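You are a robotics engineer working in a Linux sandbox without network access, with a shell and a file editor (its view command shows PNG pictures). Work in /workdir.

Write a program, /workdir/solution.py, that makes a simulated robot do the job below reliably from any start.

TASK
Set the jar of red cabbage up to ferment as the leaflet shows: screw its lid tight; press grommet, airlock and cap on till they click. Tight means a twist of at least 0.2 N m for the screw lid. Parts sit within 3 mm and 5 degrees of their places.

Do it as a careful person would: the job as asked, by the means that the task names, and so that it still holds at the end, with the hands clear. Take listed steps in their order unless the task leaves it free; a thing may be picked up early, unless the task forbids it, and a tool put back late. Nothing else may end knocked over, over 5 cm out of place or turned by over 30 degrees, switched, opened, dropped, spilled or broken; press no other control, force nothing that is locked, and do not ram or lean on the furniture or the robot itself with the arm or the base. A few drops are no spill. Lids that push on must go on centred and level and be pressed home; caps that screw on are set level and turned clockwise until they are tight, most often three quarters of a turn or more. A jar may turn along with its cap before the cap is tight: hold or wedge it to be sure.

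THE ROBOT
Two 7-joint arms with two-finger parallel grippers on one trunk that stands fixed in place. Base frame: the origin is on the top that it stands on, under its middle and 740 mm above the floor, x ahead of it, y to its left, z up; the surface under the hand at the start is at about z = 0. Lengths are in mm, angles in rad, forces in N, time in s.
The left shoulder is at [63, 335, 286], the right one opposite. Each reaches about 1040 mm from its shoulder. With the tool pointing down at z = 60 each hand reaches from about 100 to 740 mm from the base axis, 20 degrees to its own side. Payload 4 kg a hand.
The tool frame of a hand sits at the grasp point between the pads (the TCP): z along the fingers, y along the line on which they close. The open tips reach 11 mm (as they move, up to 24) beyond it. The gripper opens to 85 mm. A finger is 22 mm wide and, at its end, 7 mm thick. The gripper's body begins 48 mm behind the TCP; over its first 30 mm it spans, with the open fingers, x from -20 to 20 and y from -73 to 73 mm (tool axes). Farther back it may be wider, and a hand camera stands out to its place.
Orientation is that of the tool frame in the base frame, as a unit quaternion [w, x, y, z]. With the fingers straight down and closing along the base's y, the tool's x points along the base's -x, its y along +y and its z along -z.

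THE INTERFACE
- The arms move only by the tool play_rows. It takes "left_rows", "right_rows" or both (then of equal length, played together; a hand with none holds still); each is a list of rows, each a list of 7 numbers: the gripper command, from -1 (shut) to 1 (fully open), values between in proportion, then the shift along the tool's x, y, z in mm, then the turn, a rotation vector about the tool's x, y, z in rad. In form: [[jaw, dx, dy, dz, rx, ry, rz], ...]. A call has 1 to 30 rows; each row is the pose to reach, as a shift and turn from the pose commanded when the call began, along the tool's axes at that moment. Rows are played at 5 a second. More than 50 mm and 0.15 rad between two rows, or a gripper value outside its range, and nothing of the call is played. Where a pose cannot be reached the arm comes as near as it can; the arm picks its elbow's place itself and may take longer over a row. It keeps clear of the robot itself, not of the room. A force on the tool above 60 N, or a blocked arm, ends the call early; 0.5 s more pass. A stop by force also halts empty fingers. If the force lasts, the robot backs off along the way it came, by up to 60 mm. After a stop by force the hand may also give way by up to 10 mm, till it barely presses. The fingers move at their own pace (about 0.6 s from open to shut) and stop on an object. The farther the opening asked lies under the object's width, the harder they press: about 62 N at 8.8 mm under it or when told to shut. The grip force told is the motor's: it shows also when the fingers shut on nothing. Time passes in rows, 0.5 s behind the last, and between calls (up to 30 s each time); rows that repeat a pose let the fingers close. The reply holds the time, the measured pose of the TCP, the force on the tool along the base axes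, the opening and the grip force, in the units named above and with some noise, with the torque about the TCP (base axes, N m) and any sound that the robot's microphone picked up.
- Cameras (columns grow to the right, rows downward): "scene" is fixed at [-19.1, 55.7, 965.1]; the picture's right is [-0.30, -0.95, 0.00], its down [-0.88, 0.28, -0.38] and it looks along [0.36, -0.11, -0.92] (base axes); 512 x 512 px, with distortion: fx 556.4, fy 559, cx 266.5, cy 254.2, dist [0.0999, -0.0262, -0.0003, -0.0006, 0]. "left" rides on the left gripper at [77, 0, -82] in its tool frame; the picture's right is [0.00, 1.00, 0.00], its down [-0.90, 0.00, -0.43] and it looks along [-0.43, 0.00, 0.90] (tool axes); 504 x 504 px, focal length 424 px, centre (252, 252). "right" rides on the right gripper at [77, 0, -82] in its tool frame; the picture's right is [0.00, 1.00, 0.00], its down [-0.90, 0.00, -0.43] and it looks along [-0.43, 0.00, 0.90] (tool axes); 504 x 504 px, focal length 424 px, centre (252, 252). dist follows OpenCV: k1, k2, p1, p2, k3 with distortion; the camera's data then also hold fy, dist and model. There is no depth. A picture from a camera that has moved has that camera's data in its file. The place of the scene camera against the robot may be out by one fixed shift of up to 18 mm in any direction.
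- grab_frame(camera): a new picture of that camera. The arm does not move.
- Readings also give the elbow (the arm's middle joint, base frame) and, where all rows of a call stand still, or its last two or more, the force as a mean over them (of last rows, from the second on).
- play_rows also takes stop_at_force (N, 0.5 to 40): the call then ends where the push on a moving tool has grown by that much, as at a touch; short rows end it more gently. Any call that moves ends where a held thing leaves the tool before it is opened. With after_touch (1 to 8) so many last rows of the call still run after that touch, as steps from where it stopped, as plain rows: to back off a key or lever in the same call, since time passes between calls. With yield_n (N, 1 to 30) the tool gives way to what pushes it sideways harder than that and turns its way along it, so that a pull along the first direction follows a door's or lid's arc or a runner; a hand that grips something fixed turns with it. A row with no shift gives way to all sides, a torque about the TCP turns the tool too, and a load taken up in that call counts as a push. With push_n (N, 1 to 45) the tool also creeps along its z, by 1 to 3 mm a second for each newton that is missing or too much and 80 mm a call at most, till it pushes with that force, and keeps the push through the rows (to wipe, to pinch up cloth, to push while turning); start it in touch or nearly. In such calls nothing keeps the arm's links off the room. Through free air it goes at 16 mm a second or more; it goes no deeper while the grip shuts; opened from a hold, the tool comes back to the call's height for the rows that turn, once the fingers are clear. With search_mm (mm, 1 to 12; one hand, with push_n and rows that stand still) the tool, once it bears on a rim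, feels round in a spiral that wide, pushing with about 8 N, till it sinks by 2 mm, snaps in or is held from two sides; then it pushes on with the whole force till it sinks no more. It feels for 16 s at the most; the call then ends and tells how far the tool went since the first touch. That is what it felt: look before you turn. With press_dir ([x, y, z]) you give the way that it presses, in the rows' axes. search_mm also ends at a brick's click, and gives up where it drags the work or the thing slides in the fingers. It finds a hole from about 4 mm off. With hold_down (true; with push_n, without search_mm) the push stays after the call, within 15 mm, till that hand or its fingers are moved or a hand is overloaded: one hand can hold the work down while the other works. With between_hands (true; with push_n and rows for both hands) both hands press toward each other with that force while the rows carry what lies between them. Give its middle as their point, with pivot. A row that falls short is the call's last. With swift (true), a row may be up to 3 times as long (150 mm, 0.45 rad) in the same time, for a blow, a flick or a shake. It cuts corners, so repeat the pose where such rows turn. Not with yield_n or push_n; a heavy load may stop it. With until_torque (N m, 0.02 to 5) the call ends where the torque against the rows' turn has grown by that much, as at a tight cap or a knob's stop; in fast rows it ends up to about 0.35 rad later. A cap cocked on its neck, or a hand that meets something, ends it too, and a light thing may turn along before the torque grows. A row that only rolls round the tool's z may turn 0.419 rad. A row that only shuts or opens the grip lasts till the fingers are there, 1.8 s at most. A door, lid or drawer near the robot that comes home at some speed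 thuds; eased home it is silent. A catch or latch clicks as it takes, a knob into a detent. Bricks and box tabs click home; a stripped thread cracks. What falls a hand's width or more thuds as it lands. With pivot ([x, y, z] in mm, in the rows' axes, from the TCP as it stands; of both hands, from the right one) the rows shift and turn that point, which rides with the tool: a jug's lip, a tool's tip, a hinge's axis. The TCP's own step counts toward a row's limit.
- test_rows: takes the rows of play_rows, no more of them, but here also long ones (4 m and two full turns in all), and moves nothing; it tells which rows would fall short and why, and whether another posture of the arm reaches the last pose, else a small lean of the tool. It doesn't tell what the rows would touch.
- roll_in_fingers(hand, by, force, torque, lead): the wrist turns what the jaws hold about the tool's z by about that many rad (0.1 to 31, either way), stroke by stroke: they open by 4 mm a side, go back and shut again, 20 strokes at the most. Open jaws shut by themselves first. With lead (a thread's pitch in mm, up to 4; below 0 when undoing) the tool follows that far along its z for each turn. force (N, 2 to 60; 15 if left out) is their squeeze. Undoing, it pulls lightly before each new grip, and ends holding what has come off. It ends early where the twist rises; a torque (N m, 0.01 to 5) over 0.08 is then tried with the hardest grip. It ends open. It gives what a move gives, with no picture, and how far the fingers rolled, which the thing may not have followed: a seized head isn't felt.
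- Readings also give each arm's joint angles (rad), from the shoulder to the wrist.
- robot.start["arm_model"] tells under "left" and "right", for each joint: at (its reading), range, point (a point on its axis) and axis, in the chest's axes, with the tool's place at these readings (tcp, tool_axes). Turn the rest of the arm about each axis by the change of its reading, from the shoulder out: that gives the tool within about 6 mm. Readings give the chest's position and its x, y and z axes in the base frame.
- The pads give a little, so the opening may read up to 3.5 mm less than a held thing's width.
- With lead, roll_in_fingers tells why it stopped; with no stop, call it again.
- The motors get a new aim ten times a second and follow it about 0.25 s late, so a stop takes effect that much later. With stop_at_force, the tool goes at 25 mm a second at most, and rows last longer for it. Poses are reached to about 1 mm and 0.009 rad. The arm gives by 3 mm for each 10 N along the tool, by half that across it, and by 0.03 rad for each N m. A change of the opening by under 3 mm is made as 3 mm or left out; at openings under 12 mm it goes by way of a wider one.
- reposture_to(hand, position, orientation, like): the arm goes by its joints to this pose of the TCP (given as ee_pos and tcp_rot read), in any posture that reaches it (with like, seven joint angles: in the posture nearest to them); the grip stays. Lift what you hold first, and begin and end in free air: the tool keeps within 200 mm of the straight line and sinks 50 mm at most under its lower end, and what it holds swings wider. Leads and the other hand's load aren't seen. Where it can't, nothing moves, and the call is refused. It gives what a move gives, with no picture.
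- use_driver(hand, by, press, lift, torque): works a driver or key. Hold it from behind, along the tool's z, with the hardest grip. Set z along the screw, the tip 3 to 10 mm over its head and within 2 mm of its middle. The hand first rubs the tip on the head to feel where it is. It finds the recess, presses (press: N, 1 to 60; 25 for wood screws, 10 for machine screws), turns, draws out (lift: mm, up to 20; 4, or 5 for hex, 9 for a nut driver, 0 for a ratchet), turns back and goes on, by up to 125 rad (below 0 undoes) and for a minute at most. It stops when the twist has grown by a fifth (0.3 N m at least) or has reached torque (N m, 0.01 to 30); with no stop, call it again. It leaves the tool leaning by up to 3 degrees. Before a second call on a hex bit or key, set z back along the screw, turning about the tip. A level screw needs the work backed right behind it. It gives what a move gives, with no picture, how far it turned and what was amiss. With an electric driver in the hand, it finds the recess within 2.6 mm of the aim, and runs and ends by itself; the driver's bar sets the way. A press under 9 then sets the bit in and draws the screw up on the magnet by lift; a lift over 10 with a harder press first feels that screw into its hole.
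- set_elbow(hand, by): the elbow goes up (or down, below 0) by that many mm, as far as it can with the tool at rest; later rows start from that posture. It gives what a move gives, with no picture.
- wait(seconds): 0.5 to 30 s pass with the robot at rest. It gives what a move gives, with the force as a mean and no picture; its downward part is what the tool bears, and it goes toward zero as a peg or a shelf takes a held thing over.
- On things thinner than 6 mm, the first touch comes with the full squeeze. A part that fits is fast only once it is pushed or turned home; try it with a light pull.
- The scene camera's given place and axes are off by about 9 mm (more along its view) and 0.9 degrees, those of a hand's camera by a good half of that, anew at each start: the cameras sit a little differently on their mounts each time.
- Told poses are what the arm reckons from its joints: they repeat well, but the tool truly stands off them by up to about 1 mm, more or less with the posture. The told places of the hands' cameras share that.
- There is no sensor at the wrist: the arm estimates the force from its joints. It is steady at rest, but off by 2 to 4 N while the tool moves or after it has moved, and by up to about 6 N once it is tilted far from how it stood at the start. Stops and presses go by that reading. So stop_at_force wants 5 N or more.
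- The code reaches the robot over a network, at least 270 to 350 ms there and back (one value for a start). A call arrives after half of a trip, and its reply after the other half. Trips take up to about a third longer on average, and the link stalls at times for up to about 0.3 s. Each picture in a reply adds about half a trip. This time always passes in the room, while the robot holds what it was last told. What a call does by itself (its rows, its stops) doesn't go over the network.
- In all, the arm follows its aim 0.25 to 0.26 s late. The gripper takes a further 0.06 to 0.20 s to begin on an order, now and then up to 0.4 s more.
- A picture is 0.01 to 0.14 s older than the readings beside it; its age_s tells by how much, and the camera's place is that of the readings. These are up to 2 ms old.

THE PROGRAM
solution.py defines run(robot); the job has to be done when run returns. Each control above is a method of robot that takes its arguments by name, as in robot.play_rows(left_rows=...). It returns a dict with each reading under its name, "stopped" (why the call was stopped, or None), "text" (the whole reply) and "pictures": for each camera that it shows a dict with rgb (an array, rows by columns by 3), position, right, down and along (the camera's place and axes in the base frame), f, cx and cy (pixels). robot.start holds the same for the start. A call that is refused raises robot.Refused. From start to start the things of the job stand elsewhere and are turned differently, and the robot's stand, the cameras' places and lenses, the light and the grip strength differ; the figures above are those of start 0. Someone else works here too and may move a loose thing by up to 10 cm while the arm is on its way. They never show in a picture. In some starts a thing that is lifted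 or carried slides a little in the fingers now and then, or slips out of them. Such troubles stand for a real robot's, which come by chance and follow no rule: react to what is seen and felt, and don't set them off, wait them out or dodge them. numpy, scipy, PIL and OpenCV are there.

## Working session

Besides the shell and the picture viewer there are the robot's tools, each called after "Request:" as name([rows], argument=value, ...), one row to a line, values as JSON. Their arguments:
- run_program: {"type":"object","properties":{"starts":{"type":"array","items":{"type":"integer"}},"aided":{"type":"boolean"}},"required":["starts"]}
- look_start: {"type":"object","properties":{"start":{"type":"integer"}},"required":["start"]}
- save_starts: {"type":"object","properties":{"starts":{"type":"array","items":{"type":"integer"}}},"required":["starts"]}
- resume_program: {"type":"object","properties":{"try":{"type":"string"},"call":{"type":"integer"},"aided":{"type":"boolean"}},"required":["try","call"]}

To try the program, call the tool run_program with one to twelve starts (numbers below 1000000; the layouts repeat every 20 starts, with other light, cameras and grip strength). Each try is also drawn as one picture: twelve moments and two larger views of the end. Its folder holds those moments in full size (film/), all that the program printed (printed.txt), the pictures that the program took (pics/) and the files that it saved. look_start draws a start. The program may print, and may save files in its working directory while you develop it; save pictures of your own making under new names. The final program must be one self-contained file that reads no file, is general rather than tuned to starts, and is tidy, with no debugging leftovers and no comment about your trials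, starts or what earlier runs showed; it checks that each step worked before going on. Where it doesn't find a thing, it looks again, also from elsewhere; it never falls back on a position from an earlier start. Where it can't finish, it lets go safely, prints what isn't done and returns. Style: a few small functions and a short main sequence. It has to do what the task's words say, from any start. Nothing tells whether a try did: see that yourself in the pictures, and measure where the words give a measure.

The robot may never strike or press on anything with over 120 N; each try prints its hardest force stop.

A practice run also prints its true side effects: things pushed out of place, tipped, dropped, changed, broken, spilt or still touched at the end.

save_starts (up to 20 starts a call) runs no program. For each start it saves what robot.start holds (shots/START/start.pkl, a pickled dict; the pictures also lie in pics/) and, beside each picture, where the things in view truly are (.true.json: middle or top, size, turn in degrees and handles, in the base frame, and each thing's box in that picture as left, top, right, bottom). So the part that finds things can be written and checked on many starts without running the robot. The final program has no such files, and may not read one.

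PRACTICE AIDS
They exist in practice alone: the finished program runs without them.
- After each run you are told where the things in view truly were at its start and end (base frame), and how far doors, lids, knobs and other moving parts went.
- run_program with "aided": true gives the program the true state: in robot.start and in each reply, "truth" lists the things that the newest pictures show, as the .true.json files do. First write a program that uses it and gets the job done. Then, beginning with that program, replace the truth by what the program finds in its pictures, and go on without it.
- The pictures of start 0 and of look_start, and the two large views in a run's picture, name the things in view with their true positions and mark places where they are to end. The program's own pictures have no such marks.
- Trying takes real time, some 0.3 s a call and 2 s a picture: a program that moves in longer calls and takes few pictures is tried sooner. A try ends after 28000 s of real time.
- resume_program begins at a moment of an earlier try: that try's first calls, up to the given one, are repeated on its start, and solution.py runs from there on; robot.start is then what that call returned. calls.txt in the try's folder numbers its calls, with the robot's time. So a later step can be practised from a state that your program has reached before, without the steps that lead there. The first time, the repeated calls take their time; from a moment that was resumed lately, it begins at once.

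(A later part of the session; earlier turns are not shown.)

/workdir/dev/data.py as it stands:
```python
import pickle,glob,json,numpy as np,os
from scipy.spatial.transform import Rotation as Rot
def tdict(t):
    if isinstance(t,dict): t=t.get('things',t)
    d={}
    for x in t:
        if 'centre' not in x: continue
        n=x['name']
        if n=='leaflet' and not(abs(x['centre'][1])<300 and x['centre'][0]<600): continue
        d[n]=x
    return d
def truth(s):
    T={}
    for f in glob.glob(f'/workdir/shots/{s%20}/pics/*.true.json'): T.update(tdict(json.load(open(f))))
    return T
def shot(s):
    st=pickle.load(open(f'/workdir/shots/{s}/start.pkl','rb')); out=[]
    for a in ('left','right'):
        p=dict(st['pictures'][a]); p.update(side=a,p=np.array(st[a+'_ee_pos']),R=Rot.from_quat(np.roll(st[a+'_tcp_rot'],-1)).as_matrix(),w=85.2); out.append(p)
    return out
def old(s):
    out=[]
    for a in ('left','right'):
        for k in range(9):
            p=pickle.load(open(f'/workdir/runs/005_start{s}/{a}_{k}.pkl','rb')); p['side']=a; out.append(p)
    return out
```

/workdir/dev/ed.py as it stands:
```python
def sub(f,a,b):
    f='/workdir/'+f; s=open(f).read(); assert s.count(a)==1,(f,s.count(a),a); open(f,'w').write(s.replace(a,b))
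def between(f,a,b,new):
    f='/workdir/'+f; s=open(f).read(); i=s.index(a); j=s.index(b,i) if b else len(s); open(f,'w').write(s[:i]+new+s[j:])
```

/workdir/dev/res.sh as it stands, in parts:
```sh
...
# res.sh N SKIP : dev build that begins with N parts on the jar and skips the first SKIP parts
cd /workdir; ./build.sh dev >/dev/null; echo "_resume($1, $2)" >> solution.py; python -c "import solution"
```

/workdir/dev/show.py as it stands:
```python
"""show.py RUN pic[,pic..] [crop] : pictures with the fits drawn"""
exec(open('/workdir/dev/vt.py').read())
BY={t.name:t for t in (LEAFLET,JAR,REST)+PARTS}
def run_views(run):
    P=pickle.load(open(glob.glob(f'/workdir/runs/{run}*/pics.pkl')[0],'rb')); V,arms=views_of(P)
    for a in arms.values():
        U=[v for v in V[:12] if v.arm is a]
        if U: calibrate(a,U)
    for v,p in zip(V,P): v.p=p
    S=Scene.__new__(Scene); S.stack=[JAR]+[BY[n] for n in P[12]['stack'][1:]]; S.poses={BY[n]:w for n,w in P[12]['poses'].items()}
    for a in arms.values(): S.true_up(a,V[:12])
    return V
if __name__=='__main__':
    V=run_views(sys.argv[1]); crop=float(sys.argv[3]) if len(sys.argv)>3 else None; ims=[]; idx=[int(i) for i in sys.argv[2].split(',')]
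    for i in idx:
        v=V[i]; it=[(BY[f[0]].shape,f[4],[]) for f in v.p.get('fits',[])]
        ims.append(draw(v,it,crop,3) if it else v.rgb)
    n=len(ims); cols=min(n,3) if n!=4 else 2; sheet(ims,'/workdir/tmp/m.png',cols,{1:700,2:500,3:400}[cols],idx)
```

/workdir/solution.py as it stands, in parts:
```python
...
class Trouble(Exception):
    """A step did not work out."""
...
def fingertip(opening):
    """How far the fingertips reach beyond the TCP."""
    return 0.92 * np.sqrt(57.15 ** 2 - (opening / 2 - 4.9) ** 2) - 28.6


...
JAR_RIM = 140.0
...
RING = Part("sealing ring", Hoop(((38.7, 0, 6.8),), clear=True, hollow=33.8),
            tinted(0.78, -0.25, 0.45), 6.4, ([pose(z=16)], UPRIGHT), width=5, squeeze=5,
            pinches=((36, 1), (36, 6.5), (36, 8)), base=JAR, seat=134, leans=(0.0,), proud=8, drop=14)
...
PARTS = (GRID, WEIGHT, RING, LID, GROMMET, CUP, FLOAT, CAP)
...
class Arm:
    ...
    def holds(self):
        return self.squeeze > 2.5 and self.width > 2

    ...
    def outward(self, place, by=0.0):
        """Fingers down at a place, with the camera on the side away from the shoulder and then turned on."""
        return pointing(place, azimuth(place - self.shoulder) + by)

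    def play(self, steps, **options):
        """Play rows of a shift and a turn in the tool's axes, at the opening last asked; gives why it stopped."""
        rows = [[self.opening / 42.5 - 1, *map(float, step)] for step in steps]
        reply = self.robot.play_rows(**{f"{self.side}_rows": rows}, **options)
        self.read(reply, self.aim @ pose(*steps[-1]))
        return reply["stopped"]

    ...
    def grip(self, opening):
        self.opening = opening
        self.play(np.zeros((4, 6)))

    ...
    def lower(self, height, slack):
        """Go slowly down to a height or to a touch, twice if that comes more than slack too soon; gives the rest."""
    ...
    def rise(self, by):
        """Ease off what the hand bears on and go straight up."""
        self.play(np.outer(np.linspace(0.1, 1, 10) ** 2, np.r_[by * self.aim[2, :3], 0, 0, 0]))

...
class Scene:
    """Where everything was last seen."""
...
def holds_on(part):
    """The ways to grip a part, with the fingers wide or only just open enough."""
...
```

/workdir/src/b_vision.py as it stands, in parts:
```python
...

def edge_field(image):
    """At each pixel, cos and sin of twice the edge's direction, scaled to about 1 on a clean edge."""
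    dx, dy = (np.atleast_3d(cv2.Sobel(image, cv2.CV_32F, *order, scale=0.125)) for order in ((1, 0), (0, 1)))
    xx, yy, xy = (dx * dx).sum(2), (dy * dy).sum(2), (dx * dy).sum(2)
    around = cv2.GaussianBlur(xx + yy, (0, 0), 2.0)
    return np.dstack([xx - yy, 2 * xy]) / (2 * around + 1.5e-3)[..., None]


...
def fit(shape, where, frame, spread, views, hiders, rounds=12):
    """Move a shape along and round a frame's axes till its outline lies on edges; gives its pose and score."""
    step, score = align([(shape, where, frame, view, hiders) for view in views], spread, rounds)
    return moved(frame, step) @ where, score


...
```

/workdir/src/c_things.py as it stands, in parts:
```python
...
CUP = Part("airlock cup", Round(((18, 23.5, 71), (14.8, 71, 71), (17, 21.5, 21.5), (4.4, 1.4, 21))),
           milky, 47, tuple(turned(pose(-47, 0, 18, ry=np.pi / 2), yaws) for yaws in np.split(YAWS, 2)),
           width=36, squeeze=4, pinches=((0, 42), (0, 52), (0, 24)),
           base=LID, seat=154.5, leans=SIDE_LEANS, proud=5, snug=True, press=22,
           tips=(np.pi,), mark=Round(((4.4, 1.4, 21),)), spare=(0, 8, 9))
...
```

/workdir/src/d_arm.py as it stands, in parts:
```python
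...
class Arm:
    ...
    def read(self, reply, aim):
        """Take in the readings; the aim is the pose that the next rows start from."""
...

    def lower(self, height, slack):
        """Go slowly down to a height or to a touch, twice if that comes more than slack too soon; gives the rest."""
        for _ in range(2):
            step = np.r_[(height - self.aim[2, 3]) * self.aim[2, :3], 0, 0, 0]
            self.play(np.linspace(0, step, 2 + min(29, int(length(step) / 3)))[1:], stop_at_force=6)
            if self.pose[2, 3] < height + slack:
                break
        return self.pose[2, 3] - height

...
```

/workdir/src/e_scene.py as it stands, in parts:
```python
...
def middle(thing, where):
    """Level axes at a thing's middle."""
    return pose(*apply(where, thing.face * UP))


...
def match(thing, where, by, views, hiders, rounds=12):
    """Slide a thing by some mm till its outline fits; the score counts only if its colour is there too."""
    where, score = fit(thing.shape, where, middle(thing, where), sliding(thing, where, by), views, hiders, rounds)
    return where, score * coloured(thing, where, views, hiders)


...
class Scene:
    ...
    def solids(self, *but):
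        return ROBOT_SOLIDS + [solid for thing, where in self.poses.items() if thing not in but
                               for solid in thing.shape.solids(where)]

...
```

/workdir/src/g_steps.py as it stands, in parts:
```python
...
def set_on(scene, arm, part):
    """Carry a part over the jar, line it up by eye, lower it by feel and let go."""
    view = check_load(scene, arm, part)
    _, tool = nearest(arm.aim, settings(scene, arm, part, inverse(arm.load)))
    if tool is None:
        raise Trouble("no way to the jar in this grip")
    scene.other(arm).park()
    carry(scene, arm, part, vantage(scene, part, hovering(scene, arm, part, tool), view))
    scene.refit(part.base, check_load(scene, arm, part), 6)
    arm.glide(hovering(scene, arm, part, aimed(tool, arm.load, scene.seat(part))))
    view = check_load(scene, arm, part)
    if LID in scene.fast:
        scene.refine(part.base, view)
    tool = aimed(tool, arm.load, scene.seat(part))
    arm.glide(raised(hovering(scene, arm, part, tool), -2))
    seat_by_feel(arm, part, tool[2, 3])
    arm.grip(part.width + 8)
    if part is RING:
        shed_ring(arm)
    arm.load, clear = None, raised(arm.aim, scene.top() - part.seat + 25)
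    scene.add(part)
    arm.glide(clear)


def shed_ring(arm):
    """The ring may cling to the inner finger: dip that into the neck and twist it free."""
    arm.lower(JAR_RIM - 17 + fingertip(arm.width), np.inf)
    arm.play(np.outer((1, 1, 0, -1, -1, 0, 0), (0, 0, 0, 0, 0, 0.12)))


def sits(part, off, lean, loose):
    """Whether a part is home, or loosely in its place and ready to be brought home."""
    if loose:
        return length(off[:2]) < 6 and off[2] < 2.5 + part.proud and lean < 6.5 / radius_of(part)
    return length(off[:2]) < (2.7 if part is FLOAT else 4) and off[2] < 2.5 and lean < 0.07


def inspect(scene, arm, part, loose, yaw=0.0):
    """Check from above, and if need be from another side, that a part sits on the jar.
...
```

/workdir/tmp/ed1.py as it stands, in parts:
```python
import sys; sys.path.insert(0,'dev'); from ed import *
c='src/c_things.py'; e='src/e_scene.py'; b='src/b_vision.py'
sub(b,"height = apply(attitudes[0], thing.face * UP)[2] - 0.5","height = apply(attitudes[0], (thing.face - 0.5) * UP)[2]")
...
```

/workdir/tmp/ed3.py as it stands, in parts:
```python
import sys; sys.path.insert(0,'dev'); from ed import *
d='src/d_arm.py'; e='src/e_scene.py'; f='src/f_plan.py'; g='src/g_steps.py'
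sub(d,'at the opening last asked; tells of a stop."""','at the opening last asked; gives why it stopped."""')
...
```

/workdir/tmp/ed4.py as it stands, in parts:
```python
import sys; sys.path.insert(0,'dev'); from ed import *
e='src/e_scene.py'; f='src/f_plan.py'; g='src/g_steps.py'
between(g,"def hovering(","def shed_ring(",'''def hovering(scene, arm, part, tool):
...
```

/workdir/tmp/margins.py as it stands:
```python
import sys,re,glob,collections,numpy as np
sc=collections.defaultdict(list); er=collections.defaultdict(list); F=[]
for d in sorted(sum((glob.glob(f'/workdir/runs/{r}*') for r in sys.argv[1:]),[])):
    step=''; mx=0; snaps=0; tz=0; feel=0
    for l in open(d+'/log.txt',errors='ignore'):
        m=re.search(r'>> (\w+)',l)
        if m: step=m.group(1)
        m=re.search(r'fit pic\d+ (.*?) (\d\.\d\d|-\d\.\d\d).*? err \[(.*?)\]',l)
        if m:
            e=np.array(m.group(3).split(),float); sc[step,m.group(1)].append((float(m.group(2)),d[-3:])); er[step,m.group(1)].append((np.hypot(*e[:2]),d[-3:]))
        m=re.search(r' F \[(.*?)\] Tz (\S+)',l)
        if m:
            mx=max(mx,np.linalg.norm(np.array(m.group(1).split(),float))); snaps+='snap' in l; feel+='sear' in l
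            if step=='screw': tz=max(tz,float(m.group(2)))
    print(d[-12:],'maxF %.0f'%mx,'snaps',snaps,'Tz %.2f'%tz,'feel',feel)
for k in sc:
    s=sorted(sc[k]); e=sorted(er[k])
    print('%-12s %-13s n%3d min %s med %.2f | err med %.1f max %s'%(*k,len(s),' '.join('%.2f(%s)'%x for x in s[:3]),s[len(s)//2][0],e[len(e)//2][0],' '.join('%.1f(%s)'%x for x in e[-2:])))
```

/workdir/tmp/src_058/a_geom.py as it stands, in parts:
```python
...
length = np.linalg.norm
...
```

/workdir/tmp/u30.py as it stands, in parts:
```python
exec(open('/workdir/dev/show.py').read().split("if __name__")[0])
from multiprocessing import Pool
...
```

```bash
cd /workdir && cat dev/vt.py; cat tmp/u8.py; cat dev/elib.py; nproc; grep -a -h "search airlock cup" runs/05[789]*/log.txt runs/06[07]*/log.txt | grep -a "^ *28 " | awk 'NR%2==0' | python -c "
import sys
print(sorted(max(map(int,l.split(')')[-1].split())) for l in sys.stdin))"
```

```text
import sys,time; sys.path.insert(0,'/workdir/dev')
from data import *; from sheet import *
for f in ('a_geom','b_vision','c_things','d_arm','e_scene'): exec(open(f'/workdir/src/{f}.py').read())
np.set_printoptions(suppress=True,precision=2,linewidth=160)
NOM=np.eye(4); a=np.arcsin(0.4305); NOM[:3]=np.column_stack([[0,1,0],[-np.cos(a),0,-np.sin(a)],[-np.sin(a),0,np.cos(a)],[77,0,-81.5]])
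class FakeArm:
    def __init__(s): s.told_mount=NOM.copy(); s.mount=NOM.copy()
def views_of(P,arms=None):
    arms=arms or {'left':FakeArm(),'right':FakeArm()}; V=[]
    for p in P:
        A=arms[p['side']]; A.width=float(p['w']); A.pose=np.eye(4); A.pose[:3,:3]=p['R']; A.pose[:3,3]=p['p']
        v=View(A,p); v.rgb=p['rgb']; v.width=A.width; v.truth=tdict(p['truth']) if p.get('truth') else {}; V.append(v)
    return V,arms
def draw(view,items,crop=None,k=3,gamma=0.7):
    im=(255*(view.rgb/255)**gamma).astype(np.uint8); im=cv2.resize(im,None,fx=k,fy=k,interpolation=cv2.INTER_CUBIC); allp=[]
    for shape,where,hid in items:
        px=trace(shape,where,where,view,hid)[0]; allp.append(px)
        for q in px: cv2.circle(im,tuple(np.round((q+0.5)*k-0.5).astype(int)),1,(255,0,255) if k<5 else (255,255,0),-1)
    allp=np.vstack(allp)
    if crop and len(allp):
        c=(allp.min(0)+allp.max(0))/2*k; h=int((allp.max(0)-allp.min(0)).max()/2*k*crop)+10
        im=cv2.getRectSubPix(im,(2*h,2*h),(float(c[0]),float(c[1])))
    return im
def load(P):
    V,arms=views_of(P)
    for a in arms.values():
        U=[u for u in V if u.arm is a and u.width>84]
        if U: a.sc=calibrate(a,U[:6])
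    return V,arms
TN={'leaflet':'leaflet','drying rest':'drying rest','jar':'jar of red cabbage','press grid':'press grid','weight':'stoneware weight','sealing ring':'sealing ring','screw lid':'screw lid','grommet':'grommet','airlock cup':'airlock cup','float':'float','airlock cap':'airlock cap'}
MID={'leaflet':(96.5,0,133),'drying rest':(-65,0,17),'jar':(0,0,70),'press grid':(0,0,15.5),'weight':(0,0,12.5),'sealing ring':(0,0,3.2),'screw lid':(0,0,22),'grommet':(0,0,9),'airlock cup':(0,0,35.5),'float':(0,0,17),'airlock cap':(0,0,7.5)}
def err(thing,W,T): return apply(W,np.array(MID[thing.name],float))-T[TN[thing.name]]['centre'] if TN[thing.name] in T else np.full(3,np.nan)
exec(open('/workdir/dev/vt.py').read())
_m=match; LOG=[]; _lp=likely_poses; CON=[]
def match(*a,**k):
    r=_m(*a,**k); LOG.append(r[1]); return r
def likely_poses(*a,**k):
    r=_lp(*a,**k); CON.extend(c for _,c in r); return r
_s=Scene.search; OUT={}
def search(self,th,V):
    LOG.clear(); CON.clear(); r=_s(self,th,V); OUT[th]=(list(LOG),list(CON)); return r
Scene.search=search
for run in sys.argv[1:]:
    P=pickle.load(open(glob.glob(f'/workdir/runs/{run}*/pics.pkl')[0],'rb')); V,arms=views_of(P[:12])
    for a in arms.values(): calibrate(a,[v for v in V if v.arm is a])
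    T={}; [T.update(v.truth) for v in V]
    S=Scene.__new__(Scene); S.poses={}; S.stack=[JAR]; S.misses=[]; t0=time.time()
    S.search_all(V); [S.true_up(a,V) for a in arms.values()]; S.search_all(V)
    out=[]
    for th,(L,C) in OUT.items():
        rank=np.sort(np.array(L[:len(C)])*C)[::-1]; e=length(err(th,S.poses[th],T)) if th in S.poses else -1
        out.append('%s %d %.0f'%(th.name[-4:],100*max(L),e)+(' !%.2f'%(rank[1]/rank[0]) if len(rank)>1 and rank[1]>0.5*rank[0] else ''))
    print(run,' | '.join(out),'%.0fs'%(time.time()-t0))

import pickle
np.set_printoptions(suppress=True, precision=1, linewidth=200)
def TR(robot, arm):
    t = robot.grab_frame(camera=arm.side)['truth']; t = t.get('things', t) if isinstance(t, dict) else t
    return {x['name']: x for x in t if 'centre' in x}
2
[22, 28, 43, 45, 46, 46, 47, 47, 48, 56, 58, 60, 61]
```

```bash
cd /workdir && for d in runs/05[789]* runs/06[07]*; do grep -a "search airlock cup" $d/log.txt | sed -n 2p | python -c "
import sys
for l in sys.stdin: print(max(map(int,l.split(')')[-1].split())),'$d'[5:],end='; ')"; done | tr ';' '\n' | sort -n | head -14 | tr '\n' ';'; echo; python tmp/margins.py 057 058 059 060 067 | grep -v "^0.._\|maxF" | cut -c1-150
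```

```text
 ; 22 067_start155; 25 067_start147; 26 059_start122; 28 067_start156; 32 067_start154; 35 060_start136; 37 059_start125; 38 067_start145; 40 059_start131; 41 058_start119; 41 060_start129; 41 067_start151; 42 059_start129;
take         press grid    n110 min 0.00(133) 0.53(149) 0.55(107) med 0.66 | err med 0.8 max 2.3(148) 58.5(133)
set_on       press grid    n204 min 0.45(119) 0.46(127) 0.47(122) med 0.59 | err med 0.8 max 2.2(134) 2.5(148)
set_on       jar           n120 min 0.34(142) 0.35(119) 0.36(109) med 0.43 | err med 0.8 max 2.2(117) 2.4(151)
inspect      press grid    n 54 min 0.45(119) 0.55(128) 0.56(109) med 0.65 | err med 0.8 max 2.2(148) 2.2(126)
take         weight        n118 min 0.00(123) 0.00(135) 0.00(141) med 0.66 | err med 0.9 max 74.2(135) 81.5(144)
set_on       weight        n162 min 0.42(135) 0.45(142) 0.46(122) med 0.58 | err med 0.8 max 2.0(108) 2.0(126)
inspect      weight        n 54 min 0.53(142) 0.54(136) 0.54(140) med 0.59 | err med 0.8 max 1.7(108) 2.1(111)
take         sealing ring  n108 min 0.48(124) 0.50(106) 0.52(148) med 0.64 | err med 0.8 max 2.0(151) 2.2(146)
set_on       sealing ring  n215 min 0.56(137) 0.58(114) 0.58(154) med 0.70 | err med 0.8 max 1.9(137) 2.1(126)
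inspect      sealing ring  n107 min 0.49(152) 0.70(140) 0.71(138) med 0.85 | err med 0.9 max 1.8(140) 76.7(152)
take         screw lid     n112 min 0.01(122) 0.02(120) 0.02(149) med 0.69 | err med 0.9 max 80.2(149) 98.6(122)
set_on       screw lid     n377 min 0.00(116) 0.00(119) 0.00(127) med 0.61 | err med 0.9 max 3.3(129) 3.9(139)
inspect      screw lid     n477 min 0.45(119) 0.46(136) 0.46(145) med 0.58 | err med 0.8 max 2.4(151) 2.5(151)
take         grommet       n106 min 0.68(124) 0.70(145) 0.72(132) med 0.85 | err med 0.8 max 2.4(151) 2.5(151)
set_on       grommet       n159 min 0.54(135) 0.54(145) 0.55(135) med 0.70 | err med 0.9 max 2.8(132) 3.5(106)
inspect      grommet       n106 min 0.60(140) 0.61(140) 0.62(142) med 0.80 | err med 0.9 max 1.8(151) 1.9(129)
take         airlock cup   n122 min 0.00(108) 0.00(155) 0.18(155) med 0.64 | err med 1.0 max 62.5(155) 86.0(108)
set_on       airlock cup   n380 min 0.23(129) 0.25(129) 0.25(129) med 0.75 | err med 1.0 max 6.0(129) 6.2(129)
inspect      airlock cup   n214 min 0.59(119) 0.60(133) 0.60(145) med 0.78 | err med 0.8 max 1.9(129) 1.9(129)
take         float         n112 min 0.00(116) 0.00(121) 0.00(154) med 0.62 | err med 0.9 max 89.0(116) 96.7(121)
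set_on       float         n159 min 0.41(138) 0.44(145) 0.47(118) med 0.57 | err med 0.9 max 2.2(120) 2.3(135)
inspect      float         n108 min 0.42(145) 0.43(133) 0.43(133) med 0.52 | err med 0.9 max 1.8(116) 2.1(124)
take         airlock cap   n106 min 0.54(124) 0.55(138) 0.56(133) med 0.65 | err med 0.8 max 1.9(124) 2.1(124)
set_on       airlock cap   n159 min 0.48(138) 0.53(135) 0.56(142) med 0.71 | err med 1.0 max 1.8(122) 2.2(124)
inspect      airlock cap   n106 min 0.60(145) 0.60(145) 0.60(155) med 0.71 | err med 0.9 max 1.9(135) 2.0(151)
hand_over    airlock cup   n  6 min 0.46(120) 0.46(140) 0.51(108) med 0.55 | err med 1.6 max 2.2(140) 2.3(140)
survey       sealing ring  n  1 min 0.36(152) med 0.36 | err med 651.6 max 651.6(152)
```

```bash
cd /workdir && cat > tmp/chroma.py <<'E'
exec(open('/workdir/dev/show.py').read().split("if __name__")[0])
import collections
def field(sh,k,blur):
    m=sh.mean(2,keepdims=True); c=sh-m
    if blur: c=cv2.GaussianBlur(c,(0,0),blur)
    return edge_field(m+k*c)
VAR=[(1,0),(2,0),(2,0.8),(3,0.8),(4,1.2)]
out=collections.defaultdict(list)
for run in sys.argv[1:]:
    V=run_views(run); P=[v.p for v in V]
    cup=P[12]['poses']['airlock cup']; row=[]
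    for k,b in VAR:
        for v in V[:12]: v.edges=field(v.shades,k,b)
        row.append(match(CUP,cup,2,V[:12],[])[1])
    print(run,'survey cup',np.array(row))
    for i,v in enumerate(V):
        for name,where,frame,spread,res,score in v.p.get('fits',[]):
            if score<0.1 or (i%2 and name!='airlock cup'): continue
            th=BY[name]; row=[]
            hid=[s for n,w in v.p['poses'].items() if n!=name and not (n in v.p['stack'] and name in v.p['stack'] and v.p['stack'].index(n)<v.p['stack'].index(name)) for s in BY[n].shape.solids(w)]
            for k,b in VAR:
                v.edges=field(v.shades,k,b)
                w,s=fit(th.shape,res,middle(th,res),(1,1,0,0,0,0),[v],hid,6); row.append((s,length((w-res)[:3,3])))
            out[name+(' table' if name=='airlock cup' and res[2,3]<40 else '')].append(row)
for n,r in out.items():
    r=np.array(r); print('%-18s'%n,len(r),'min',r[:,:,0].min(0),'med',np.median(r[:,:,0],0),'shift',r[:,:,1].mean(0))
E
time python tmp/chroma.py 067_start155 067_start147 059_start122 067_start156 058_start119 060_start142
```

```text
067_start155 survey cup [0.25 0.31 0.3  0.35 0.36]
067_start147 survey cup [0.27 0.29 0.29 0.3  0.31]
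059_start122 survey cup [0.28 0.29 0.29 0.31 0.32]
067_start156 survey cup [0.29 0.32 0.31 0.34 0.35]
058_start119 survey cup [0.36 0.37 0.37 0.37 0.36]
060_start142 survey cup [0.46 0.46 0.46 0.46 0.45]
press grid         18 min [0.47 0.47 0.47 0.47 0.46] med [0.6  0.59 0.59 0.59 0.58] shift [0.04 0.04 0.04 0.04 0.04]
weight             18 min [0.45 0.48 0.47 0.48 0.48] med [0.61 0.6  0.6  0.59 0.56] shift [0.04 0.05 0.06 0.06 0.07]
sealing ring       30 min [0.54 0.6  0.6  0.6  0.6 ] med [0.68 0.74 0.71 0.71 0.69] shift [0.06 0.08 0.07 0.08 0.08]
screw lid          48 min [0.42 0.44 0.44 0.45 0.46] med [0.57 0.61 0.6  0.62 0.62] shift [0.07 0.09 0.08 0.1  0.1 ]
grommet            24 min [0.55 0.53 0.55 0.54 0.54] med [0.77 0.78 0.78 0.78 0.77] shift [0.03 0.04 0.04 0.04 0.04]
airlock cup table  15 min [0.18 0.25 0.24 0.3  0.33] med [0.51 0.54 0.53 0.55 0.55] shift [0.06 0.07 0.05 0.12 0.08]
airlock cup        66 min [0.26 0.28 0.28 0.3  0.31] med [0.7  0.69 0.69 0.68 0.68] shift [0.05 0.05 0.05 0.05 0.05]
float              24 min [0.43 0.48 0.47 0.49 0.49] med [0.58 0.6  0.57 0.58 0.56] shift [0.04 0.05 0.04 0.05 0.06]
airlock cap        18 min [0.58 0.57 0.59 0.56 0.54] med [0.65 0.63 0.62 0.61 0.59] shift [0.03 0.04 0.04 0.04 0.04]
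real	1m45.567s
user	3m0.717s
sys	0m1.425s
```

```bash
cd /workdir && cp -r src tmp/src_067 && python - <<'E'
import sys; sys.path.insert(0,'dev'); from ed import *
sub('src/b_vision.py','''def edge_field(image):
    """At each pixel, cos and sin of twice the edge's direction, scaled to about 1 on a clean edge."""
    dx, dy = (np.atleast_3d(cv2.Sobel(image, cv2.CV_32F, *order, scale=0.125)) for order in ((1, 0), (0, 1)))
''','''def edge_field(shades):
    """At each pixel, cos and sin of twice the edge's direction, scaled to about 1 on a clean edge."""
    grey = shades.mean(2, keepdims=True)
    image = grey + 3 * cv2.GaussianBlur(shades - grey, (0, 0), 0.8)     # a pale thing may differ in hue alone
    dx, dy = (cv2.Sobel(image, cv2.CV_32F, *order, scale=0.125) for order in ((1, 0), (0, 1)))
''')
sub('src/g_steps.py','''    arm.grip(part.width + 8)
    if part is RING:
        shed_ring(arm)
''','''    if part is RING:
        shed_ring(arm)
    else:
        arm.grip(part.width + 8)
''')
between('src/g_steps.py','def shed_ring(arm):','def sits(','''def shed_ring(arm):
    """The ring may cling to the inner finger: dip that into the neck, twist it free and feel that it is gone."""
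    for opening in (13, 17):
        arm.grip(opening)
        if arm.lower(JAR_RIM - 17 + fingertip(opening), np.inf) < 3:
            break
    arm.play(np.outer((1, 1, 0, -1, -1, 0, 0), (0, 0, 0, 0, 0, 0.12)))
    arm.rise(45)
    arm.grip(0)
    if arm.holds():
        raise Trouble("it clings to the finger")


''')
E
grep -n -A16 "^def shed_ring" src/g_steps.py; grep -n "edge_field" src/*; cat dev/ed.py
sed -i 's/S.misses=\[\];/S.misses=[]; S.upset=set();/' tmp/u8.py
cat > dev/restore.py <<'E'
"""restore.py RUN PIC 'code' : dev build that starts with the scene as it stood at that picture, then runs code (scene, arm)"""
exec(open('/workdir/dev/show.py').read().split("if __name__")[0])
import subprocess
V=run_views(sys.argv[1]); p=V[int(sys.argv[2])].p; arms={v.p['side']:v.arm for v in V}
subprocess.run('./build.sh dev',shell=True,cwd='/workdir')
code=f'''
_init0 = Scene.__init__
def _restored(scene, robot):
    _init0(scene, robot); BY = {{t.name: t for t in _THINGS}}
    scene.poses = {{BY[n]: np.array(w) for n, w in {({n:w.tolist() for n,w in p['poses'].items()})}.items()}}
    scene.stack = [BY[n] for n in {p['stack']}]; scene.fast = set(scene.stack[4:]); scene.bounds = (-480, 500)
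    for a, (m, t) in zip(scene.arms, {[(arms[s].mount.tolist(),arms[s].told_mount.tolist()) for s in ('left','right')]}):
        a.mount, a.told_mount, a.opening = np.array(m), np.array(t), min(85.0, float(a.width))
    arm = scene.arms[{int(p['side']=='right')}]; part = PARTS[len(scene.stack) - 1]
    if {p['load'] is not None}:
        arm.load, arm.hold = np.array({None if p['load'] is None else p['load'].tolist()}), holds_on(part)[0]
        arm.source = arm.outward(np.array([200.0, 50, 35])); arm.opening = max(0, part.width - part.squeeze)
    globals()['PARTS_DONE'] = scene.stack[:]
    exec({sys.argv[3]!r}, dict(globals(), scene=scene, arm=arm, part=part, robot=robot))
Scene.__init__ = _restored
_fp = fit_part
_STOP = {sys.argv[4] if len(sys.argv)>4 else 'None'}
fit_part = lambda scene, part: None if part in PARTS_DONE or _STOP and PARTS.index(part) > PARTS.index(_STOP) else _fp(scene, part)
'''
open('/workdir/solution.py','a').write(code)
E
time python tmp/u8.py 067_start155 067_start147 059_start122 067_start156 058_start119 060_start142 067_start144 067_start150 067_start152 058_start112
```

```text
143:def shed_ring(arm):
144-    """The ring may cling to the inner finger: dip that into the neck, twist it free and feel that it is gone."""
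145-    for opening in (13, 17):
146-        arm.grip(opening)
147-        if arm.lower(JAR_RIM - 17 + fingertip(opening), np.inf) < 3:
148-            break
149-    arm.play(np.outer((1, 1, 0, -1, -1, 0, 0), (0, 0, 0, 0, 0, 0.12)))
150-    arm.rise(45)
151-    arm.grip(0)
152-    if arm.holds():
153-        raise Trouble("it clings to the finger")
154-
155-
156-def sits(part, off, lean, loose):
157-    """Whether a part is home, or loosely in its place and ready to be brought home."""
158-    if loose:
159-        return length(off[:2]) < 6 and off[2] < 2.5 + part.proud and lean < 6.5 / radius_of(part)
src/b_vision.py:88:def edge_field(shades):
src/b_vision.py:108:        self.edges = edge_field(self.shades)
def sub(f,a,b):
    f='/workdir/'+f; s=open(f).read(); assert s.count(a)==1,(f,s.count(a),a); open(f,'w').write(s.replace(a,b))
def between(f,a,b,new):
    f='/workdir/'+f; s=open(f).read(); i=s.index(a); j=s.index(b,i) if b else len(s); open(f,'w').write(s[:i]+new+s[j:])
067_start155 flet 52 3 !0.64 | jar 36 1 | rest 66 1 !0.53 | grid 56 2 | ight 68 1 | ring 64 1 |  lid 72 1 | mmet 70 1 |  cup 34 1 !0.66 | loat 58 2 |  cap 58 1 49s
067_start147 flet 44 2 !0.55 | jar 33 1 | rest 64 1 | grid 58 2 | ight 57 1 | ring 62 2 |  lid 70 2 | mmet 67 1 |  cup 28 1 !0.89 | loat 58 1 |  cap 57 1 50s
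059_start122 flet 44 2 !0.56 | jar 34 1 | rest 67 1 | grid 56 1 | ight 66 1 | ring 64 1 |  lid 65 0 | mmet 64 1 |  cup 29 1 !0.79 | loat 51 2 |  cap 56 1 56s
067_start156 flet 49 3 !0.62 | jar 37 0 | rest 72 1 | grid 50 2 | ight 63 1 | ring 68 1 |  lid 71 1 | mmet 72 1 |  cup 33 1 !0.93 | loat 61 1 |  cap 59 1 52s
058_start119 flet 35 2 | jar 37 0 | rest 59 1 | grid 55 1 | ight 53 1 | ring 61 1 |  lid 68 0 | mmet 65 0 |  cup 42 1 !0.91 | loat 49 1 |  cap 50 1 43s
060_start142 flet 40 2 !0.65 | jar 29 2 | rest 64 1 !0.51 | grid 46 1 | ight 59 1 | ring 62 1 |  lid 65 1 | mmet 63 1 |  cup 45 0 !0.74 | loat 52 1 |  cap 54 1 42s
067_start144 flet 46 3 !0.69 | jar 34 1 | rest 72 0 | grid 62 1 | ight 67 1 | ring 65 0 |  lid 77 0 | mmet 77 0 |  cup 50 1 !0.92 | loat 62 1 |  cap 55 1 54s
067_start150 flet 49 2 !0.70 | jar 38 0 | rest 71 1 | grid 54 1 | ight 64 1 | ring 64 1 |  lid 78 1 | mmet 70 0 |  cup 60 1 !0.69 | loat 51 0 |  cap 57 1 44s
067_start152 flet 52 4 !0.58 | jar 34 1 | rest 70 1 | grid 49 1 | ight 63 1 | ring 66 1 |  lid 72 1 | mmet 71 1 |  cup 60 1 !0.64 | loat 60 1 |  cap 59 1 44s
058_start112 flet 52 2 !0.55 | jar 32 1 | rest 69 1 | grid 42 1 | ight 59 2 | ring 65 1 |  lid 67 1 | mmet 71 1 |  cup 54 1 !0.68 | loat 58 2 |  cap 58 1 45s
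real	8m2.748s
user	11m19.310s
sys	0m1.936s
```

```bash
cd /workdir; python dev/restore.py 067_start152 28 'shed_ring(arm); arm.load = None; scene.add(RING); arm.rise(30)' RING && python -c "import solution" && sed -n 92,100p runs/067_start152/calls.txt | cut -c1-120
```

```text
1479 solution.py
92 287.2 s play_rows
93 287.5 s grab_frame
94 289.3 s play_rows
95 291.1 s play_rows
96 292.9 s play_rows
97 294.7 s play_rows
98 296.9 s play_rows
99 298.6 s play_rows
100 301.0 s play_rows
```

Request:
resume_program(try="067_start152", call=95, aided=true)

```text
start 152: the program ran to its end; ended at 305 s after 7 calls; force stops 0; side effects: pickle ring is still touched; picture: runs/068_start152/film.png
truly, at the start (base frame, mm): jar of red cabbage middle [332.0, -77.0, 70.0], turned -84.0 degrees; press grid middle [114.0, -13.0, 16.0], turned 24.0 degrees; stoneware weight middle [308.0, -264.0, 13.0], turned -128.0 degrees; sealing ring middle [260.0, 50.0, 19.0], turned -90.0 degrees; float middle [153.0, 191.0, 17.0], turned -82.0 degrees; screw lid middle [193.0, -205.0, 22.0], turned 80.0 degrees; grommet middle [370.0, 23.0, 36.0], turned -90.0 degrees; airlock cup middle [165.0, 123.0, 18.0], turned 10.0 degrees; airlock cap middle [272.0, 148.0, 8.0], turned -20.0 degrees; leaflet middle [521.0, 42.0, 133.0], turned -92.0 degrees; drying rest middle [305.0, 50.0, 17.0], turned -90.0 degrees; leaflet middle [721.0, 80.0, 133.0], turned 90.0 degrees
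truly, at the end (base frame, mm): jar of red cabbage middle [332.0, -77.0, 70.0], turned -84.0 degrees; press grid middle [332.0, -77.0, 121.0], turned 25.0 degrees; stoneware weight middle [332.0, -76.0, 122.0], turned -128.0 degrees; sealing ring middle [333.0, -77.0, 189.0], turned -90.0 degrees; float middle [153.0, 191.0, 17.0], turned -82.0 degrees; screw lid middle [193.0, -205.0, 22.0], turned 80.0 degrees; grommet middle [370.0, 23.0, 36.0], turned -90.0 degrees; airlock cup middle [165.0, 123.0, 18.0], turned 10.0 degrees; airlock cap middle [272.0, 148.0, 8.0], turned -20.0 degrees; drying rest middle [305.0, 50.0, 17.0], turned -90.0 degrees; leaflet middle [521.0, 42.0, 133.0], turned -92.0 degrees
t(robot))
         ~~~~^^^^^^^^^^^^^^^
  File "solution.py", line 1353, in run
    scene = Scene(robot)
  File "solution.py", line 1493, in _restored
    exec('shed_ring(arm); arm.load = None; scene.add(RING); arm.rise(30)', dict(globals(), scene=scene, arm=arm, part=part, robot=robot))
    ~~~~^^^^^^^^^^^^^^^^^^^^^^^^^^^^^^^^^^^^^^^^^^^^^^^^^^^^^^^^^^^^^^^^^^^^^^^^^^^^^^^^^^^^^^^^^^^^^^^^^^^^^^^^^^^^^^^^^^^^^^^^^^^^^^^^^
  File "<string>", line 1, in <module>
  File "solution.py", line 1130, in shed_ring
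    raise Trouble("it clings to the finger")
<run_path>.Trouble: it clings to the finger
```

```bash
cd /workdir && cut -c1-200 runs/068_start152/log.txt | head -12
```

```text
  1   293    . play r [297.  -75.7 164.3] F [3.3 0.  1.7] Tz 0.16 w 12.9 g0 q [0.1 0.8]   
  2   295    . play r [296.6 -75.8 158.8] F [ 2.9 -0.1  3.4] Tz 0.0 w 12.9 g0 q [0.1 0.8] stop  the force on the tool changed by as 
  3   296    . play r [296.6 -75.8 158.7] F [ 3.2 -0.2  2.7] Tz 0.0 w 16.6 g0 q [0.1 0.8]   
  4   298    . play r [297.  -75.8 158.6] F [ 4.  -0.3  3.6] Tz 0.12 w 16.6 g0 q [0.1 0.8] stop  the force on the tool changed by as 
  5   300    . play r [297.  -75.8 158.6] F [ 4.1 -0.4  1.8] Tz 0.08 w 16.6 g0 q [0.1 0.8]   
  6   303    . play r [297.  -76.4 203.5] F [ 3.5 -0.2 -0.9] Tz -0.1 w 16.6 g0 q [0.1 0.8]   
  7   305    . play r [297.  -76.3 203.3] F [ 3.4 -0.4 -1. ] Tz -0.11 w 5.5 g41 q [0.1 0.8]   
  7   305 Traceback (most recent call last):
  File "solution.py", line 1453, in run
    try: _run(_Robot(robot))
         ~~~~^^^^^^^^^^^^^^^
  File "solution.py", line 1353, in run
```

```bash
cd /workdir && python dev/restore.py 067_start152 28 '
def tr(tag):
    arm.look(); t=_S["T"].get("sealing ring"); print(tag, arm.pose[:3,3], arm.force, arm.width, t and (t["centre"], t["tilt"]))
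arm.grip(13); tr("open")
arm.lower(147, np.inf); tr("low")
for k in range(5):
    arm.play(np.outer((0.5,1,1,1),(0,0,2.4,0,0,0))); tr("push")
    if arm.force[2] > 30: break
arm.play(np.outer((1, 1, 0, -1, -1, 0, 0), (0, 0, 0, 0, 0, 0.12))); tr("twist")
arm.rise(45); arm.grip(0); tr("up"); arm.load = None; scene.add(RING)
' WEIGHT && python -c "import solution"
```

```text
1479 solution.py
```

Request:
resume_program(try="067_start152", call=95, aided=true)

```text
start 152: the program ran to its end; ended at 327 s after 22 calls; force stops 0; side effects: none; picture: runs/069_start152/film.png
truly, at the start (base frame, mm): jar of red cabbage middle [332.0, -77.0, 70.0], turned -84.0 degrees; press grid middle [114.0, -13.0, 16.0], turned 24.0 degrees; stoneware weight middle [308.0, -264.0, 13.0], turned -128.0 degrees; sealing ring middle [260.0, 50.0, 19.0], turned -90.0 degrees; float middle [153.0, 191.0, 17.0], turned -82.0 degrees; screw lid middle [193.0, -205.0, 22.0], turned 80.0 degrees; grommet middle [370.0, 23.0, 36.0], turned -90.0 degrees; airlock cup middle [165.0, 123.0, 18.0], turned 10.0 degrees; airlock cap middle [272.0, 148.0, 8.0], turned -20.0 degrees; leaflet middle [521.0, 42.0, 133.0], turned -92.0 degrees; drying rest middle [305.0, 50.0, 17.0], turned -90.0 degrees; leaflet middle [721.0, 80.0, 133.0], turned 90.0 degrees
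truly, at the end (base frame, mm): jar of red cabbage middle [332.0, -77.0, 70.0], turned -84.0 degrees; press grid middle [332.0, -77.0, 121.0], turned 25.0 degrees; stoneware weight middle [332.0, -76.0, 122.0], turned -128.0 degrees; sealing ring middle [335.0, -76.0, 141.0], turned -89.0 degrees; float middle [153.0, 191.0, 17.0], turned -82.0 degrees; screw lid middle [193.0, -205.0, 22.0], turned 80.0 degrees; grommet middle [370.0, 23.0, 36.0], turned -90.0 degrees; airlock cup middle [165.0, 123.0, 18.0], turned 10.0 degrees; airlock cap middle [272.0, 148.0, 8.0], turned -20.0 degrees; copper hopper middle [255.0, -590.0, 144.0], turned -90.0 degrees; coffee mill middle [255.0, -590.0, 103.0], turned -90.0 degrees; grounds drawer middle [237.0, -590.0, 44.0], turned -90.0 degrees; scrap tray middle [240.0, -755.0, 14.0], turned -90.0 degrees; new burr middle [220.0, -460.0, 41.0], turned -90.0 degrees
open [297.  -75.7 164.3] [3.3 0.  1.7] 12.9 ([337.0, -76.0, 148.0], 1)
low [296.7 -76.  158.6] [1.9 1.1 4.2] 12.9 ([337.0, -77.0, 143.0], 0)
push [296.9 -75.9 158.6] [1.4 0.3 8.6] 12.9 ([337.0, -77.0, 143.0], 0)
push [297.7 -75.8 158.2] [ 2.3 -0.7 10.9] 13.3 ([337.0, -77.0, 143.0], 0)
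push [299.3 -75.5 157.3] [ 5.8 -1.7 12.7] 13.7 ([337.0, -77.0, 143.0], 0)
push [296.5 -75.7 148.9] [2.6 1.1 0.4] 12.9 ([335.0, -76.0, 141.0], 6)
push [296.3 -75.8 146.8] [ 4.1 -0.6  0.5] 12.9 ([335.0, -76.0, 141.0], 6)
twist [296.8 -75.9 146.6] [ 1.7 -0.3  1.5] 12.9 ([335.0, -76.0, 141.0], 6)
up [296.5 -76.4 191.8] [ 2.3 -1.2  0.5] 0.0 ([335.0, -76.0, 141.0], 6)
```

```bash
cd /workdir && python - <<'E'
import sys; sys.path.insert(0,'dev'); from ed import *
sub('src/g_steps.py','''    if part is RING:
        shed_ring(arm)
    else:
        arm.grip(part.width + 8)
''','''    arm.grip(part.width + 8)
    if part is RING:
        shed_ring(arm)
''')
between('src/g_steps.py','def shed_ring(arm):','    arm.play(np.outer((1, 1, 0, -1','''def shed_ring(arm):
    """The ring may cling to the inner finger: strip it off by dipping that into the neck, and feel that it is gone."""
    arm.lower(JAR_RIM - 17 + fingertip(arm.width), np.inf, force=25)
''')
sub('src/d_arm.py','def lower(self, height, slack):','def lower(self, height, slack, force=6):')
sub('src/d_arm.py','[1:], stop_at_force=6)','[1:], stop_at_force=force)')
E
python dev/restore.py 067_start152 28 'arm.grip(13); shed_ring(arm); arm.load = None; scene.add(RING); arm.rise(30); PARTS_DONE.clear(); PARTS_DONE.extend(scene.stack[:3])' LID && python -c "import solution"
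```

```text
1475 solution.py
```

Request:
resume_program(try="067_start152", call=95, aided=true)

```text
start 152: the program ran to its end; ended at 733 s after 141 calls; force stops 0; side effects: none; picture: runs/070_start152/film.png
truly, at the start (base frame, mm): jar of red cabbage middle [332.0, -77.0, 70.0], turned -84.0 degrees; press grid middle [114.0, -13.0, 16.0], turned 24.0 degrees; stoneware weight middle [308.0, -264.0, 13.0], turned -128.0 degrees; sealing ring middle [260.0, 50.0, 19.0], turned -90.0 degrees; float middle [153.0, 191.0, 17.0], turned -82.0 degrees; screw lid middle [193.0, -205.0, 22.0], turned 80.0 degrees; grommet middle [370.0, 23.0, 36.0], turned -90.0 degrees; airlock cup middle [165.0, 123.0, 18.0], turned 10.0 degrees; airlock cap middle [272.0, 148.0, 8.0], turned -20.0 degrees; leaflet middle [521.0, 42.0, 133.0], turned -92.0 degrees; drying rest middle [305.0, 50.0, 17.0], turned -90.0 degrees; leaflet middle [721.0, 80.0, 133.0], turned 90.0 degrees
truly, at the end (base frame, mm): jar of red cabbage middle [333.0, -77.0, 70.0], turned -84.0 degrees; stoneware weight middle [333.0, -77.0, 122.0], turned -128.0 degrees; float middle [153.0, 191.0, 17.0], turned -82.0 degrees; screw lid middle [333.0, -77.0, 142.0], turned -109.0 degrees; grommet middle [370.0, 23.0, 36.0], turned -90.0 degrees; airlock cup middle [165.0, 123.0, 18.0], turned 10.0 degrees; airlock cap middle [272.0, 148.0, 8.0], turned -20.0 degrees; copper hopper middle [255.0, -590.0, 144.0], turned -90.0 degrees; coffee mill middle [255.0, -590.0, 103.0], turned -90.0 degrees; grounds drawer middle [237.0, -590.0, 44.0], turned -90.0 degrees; scrap tray middle [240.0, -755.0, 14.0], turned -90.0 degrees; new burr middle [220.0, -460.0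, 41.0], turned -90.0 degrees
screw lid: the screw lid is not where it was
```

```bash
cd /workdir && cut -c1-170 runs/070_start152/log.txt | head -34; python dev/restore.py 067_start152 28 '
try:
    arm.rise(45); arm.grip(0); assert arm.holds()
finally: pass' RING && python -c "import solution"
```

```text
  1   293    . play r [297.  -75.7 164.3] F [3.3 0.  1.7] Tz 0.16 w 12.9 g0 q [0.1 0.8]   
  2   295    . play r [299.5 -75.7 157.3] F [ 2.2 -2.2 24.8] Tz 0.02 w 14.1 g1 q [0.1 0.8] stop  
  3   297    . play r [297.2 -76.  146.8] F [4.  1.2 0.8] Tz -0.01 w 12.9 g0 q [0.1 0.8]   
  4   300    . play r [296.7 -76.2 192.3] F [ 2.9 -1.1 -0.9] Tz -0.17 w 12.9 g0 q [0.1 0.8]   
  5   302    . play r [296.9 -76.  191.9] F [ 2.9 -0.8 -1.1] Tz -0.17 w 0.0 g34 q [0.1 0.8]   
  6   305    . play r [297.1 -76.2 222.4] F [ 3.1 -0.6 -1.6] Tz 0.04 w 0.0 g34 q [0.1 0.8]   
  6   305 >> settle_ring  left sealing ring
  6   305 >> inspect  left sealing ring  
  7   307    . play r [296.3 -75.8 340.7] F [4.4 0.1 0.2] Tz -0.2 w 0.0 g34 q [0.1 0.8]   
  8   314    . repo r [  60.3 -639.9  380.4] F [ 5.4  1.2 -0.8] Tz -0.12 w 0.0 g34 q [0.2 0. ]   
  9   321    . repo l [332.5 -76.3 339.5] F [ 0.8 -1.9  0. ] Tz 0.23 w 85.1 g0 q [-0.  -0.8]   
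 10   323    . play l [332.7 -76.5 203.7] F [-0.1 -0.6  0.3] Tz 0.11 w 85.1 g0 q [-0.  -0.8]   
 11   323 fit pic0 sealing ring 0.81/80/81 moved [ 0.  -0.2 -3.7] tilt 0.0 err [0.8 0.6 0.5] true [332.0, -77.0, 137.0] tilt 0
 12   326    . play l [332.7 -76.6 172.8] F [ 0.2 -0.6 -0.3] Tz 0.07 w 85.1 g0 q [-0.  -0.8]   
 13   329    . play l [332.3 -76.  144.7] F [ 0.8 -1.1  0.9] Tz 0.35 w 85.1 g0 q [-0.  -0.8] stop  
 14   330    . play l [332.3 -76.5 145.1] F [ 0.5 -2.8  0.6] Tz 0.39 w 76.2 g1 q [-0.  -0.8]   
 15   332    . play l [333.  -76.1 145.2] F [ 0.3 -0.3  0.8] Tz 0.29 w 85.1 g0 q [-0.  -0.8]   
 16   335    . play l [333.2 -76.  173.1] F [ 0.2 -0.7 -0.5] Tz -0.13 w 85.1 g0 q [-0.  -0.8]   
 17   340    . play l [332.7 -76.2 173. ] F [-0.1 -1.  -0.3] Tz 0.06 w 85.1 g0 q [-0.4  0.6]   
 18   343    . play l [333.  -76.2 144.8] F [ 0.4 -0.6  1.4] Tz 0.23 w 85.1 g0 q [-0.4  0.5] stop  
 19   345    . play l [332.2 -76.2 144.7] F [-2.6  0.5  1.4] Tz 0.31 w 77.0 g1 q [-0.4  0.5]   
 20   347    . play l [333.  -76.2 144.9] F [-0.4 -0.4  1. ] Tz 0.27 w 85.1 g0 q [-0.4  0.5]   
 21   350    . play l [332.5 -76.4 173.1] F [-0.3 -1.1 -0.1] Tz -0.08 w 85.1 g0 q [-0.4  0.6]   
 21   350 >> inspect  left sealing ring 
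 22   352    . play l [332.4 -76.1 340.2] F [ 0.4 -2.  -0.4] Tz -0.16 w 85.1 g0 q [-0.4  0.6]   
 23   355    . repo l [332.9 -76.3 340.1] F [-0.3 -0.5 -1.7] Tz 0.12 w 85.1 g0 q [-0.1 -0. ]   
 24   358    . play l [332.5 -76.1 195.8] F [-0.8 -1.6  0.1] Tz 0.14 w 85.1 g0 q [-0. -0.]   
 25   358 fit pic1 sealing ring 0.75/74/76 moved [-0.2 -0.2  0. ] tilt 0.0 err [0.5 0.7 0.2] true [332.0, -77.0, 137.0] tilt 0
 25   358 >> take  screw lid
 25   358 plan left lean 0.00 open 54 handicap 0.0 tool z [  0.  -0. -10.]
 26   362    . play l [332.6 -76.2 340.6] F [ 0.6 -2.  -0.2] Tz 0.17 w 85.1 g0 q [-0. -0.]   
 27   371    . repo l [ 194.4 -204.6  339.9] F [-0.2 -1.   0.5] Tz 0.03 w 85.1 g0 q [ 0.  -2.6]   
 28   380    . play l [ 193.8 -204.5  139.9] F [-1.8 -1.7  0.4] Tz 0.39 w 54.4 g0 q [ 0.  -2.6] stop  
 29   380 fit pic2 screw lid 0.78 moved [ 0.2 -0.5  0. ] tilt 0.0 err [1.3 0.2 0. ] true [193.0, -205.0, 22.0] tilt 0
1475 solution.py
```

Request:
resume_program(try="067_start152", call=98, aided=true)

```text
start 152: the program ran to its end; ended at 379 s after 37 calls; force stops 0; side effects: none; picture: runs/071_start152/film.png
truly, at the start (base frame, mm): jar of red cabbage middle [332.0, -77.0, 70.0], turned -84.0 degrees; press grid middle [114.0, -13.0, 16.0], turned 24.0 degrees; stoneware weight middle [308.0, -264.0, 13.0], turned -128.0 degrees; sealing ring middle [260.0, 50.0, 19.0], turned -90.0 degrees; float middle [153.0, 191.0, 17.0], turned -82.0 degrees; screw lid middle [193.0, -205.0, 22.0], turned 80.0 degrees; grommet middle [370.0, 23.0, 36.0], turned -90.0 degrees; airlock cup middle [165.0, 123.0, 18.0], turned 10.0 degrees; airlock cap middle [272.0, 148.0, 8.0], turned -20.0 degrees; leaflet middle [521.0, 42.0, 133.0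], turned -92.0 degrees; drying rest middle [305.0, 50.0, 17.0], turned -90.0 degrees; leaflet middle [721.0, 80.0, 133.0], turned 90.0 degrees
truly, at the end (base frame, mm): jar of red cabbage middle [328.0, -77.0, 70.0], turned -84.0 degrees; press grid middle [329.0, -78.0, 121.0], turned 25.0 degrees; stoneware weight middle [328.0, -77.0, 122.0], turned -128.0 degrees; sealing ring middle [329.0, -78.0, 137.0], turned -90.0 degrees; float middle [153.0, 191.0, 17.0], turned -82.0 degrees; screw lid middle [193.0, -205.0, 22.0], turned 80.0 degrees; grommet middle [370.0, 23.0, 36.0], turned -90.0 degrees; airlock cup middle [165.0, 123.0, 18.0], turned 10.0 degrees; airlock cap middle [272.0, 148.0, 8.0], turned -20.0 degrees; copper hopper middle [255.0, -590.0, 144.0], turned -90.0 degrees; coffee mill middle [255.0, -590.0, 103.0], turned -90.0 degrees; grounds drawer middle [237.0, -590.0, 44.0], turned -90.0 degrees; scrap tray middle [240.0, -755.0, 14.0], turned -90.0 degrees; new burr middle [220.0, -460.0, 41.0], turned -90.0 degrees
```

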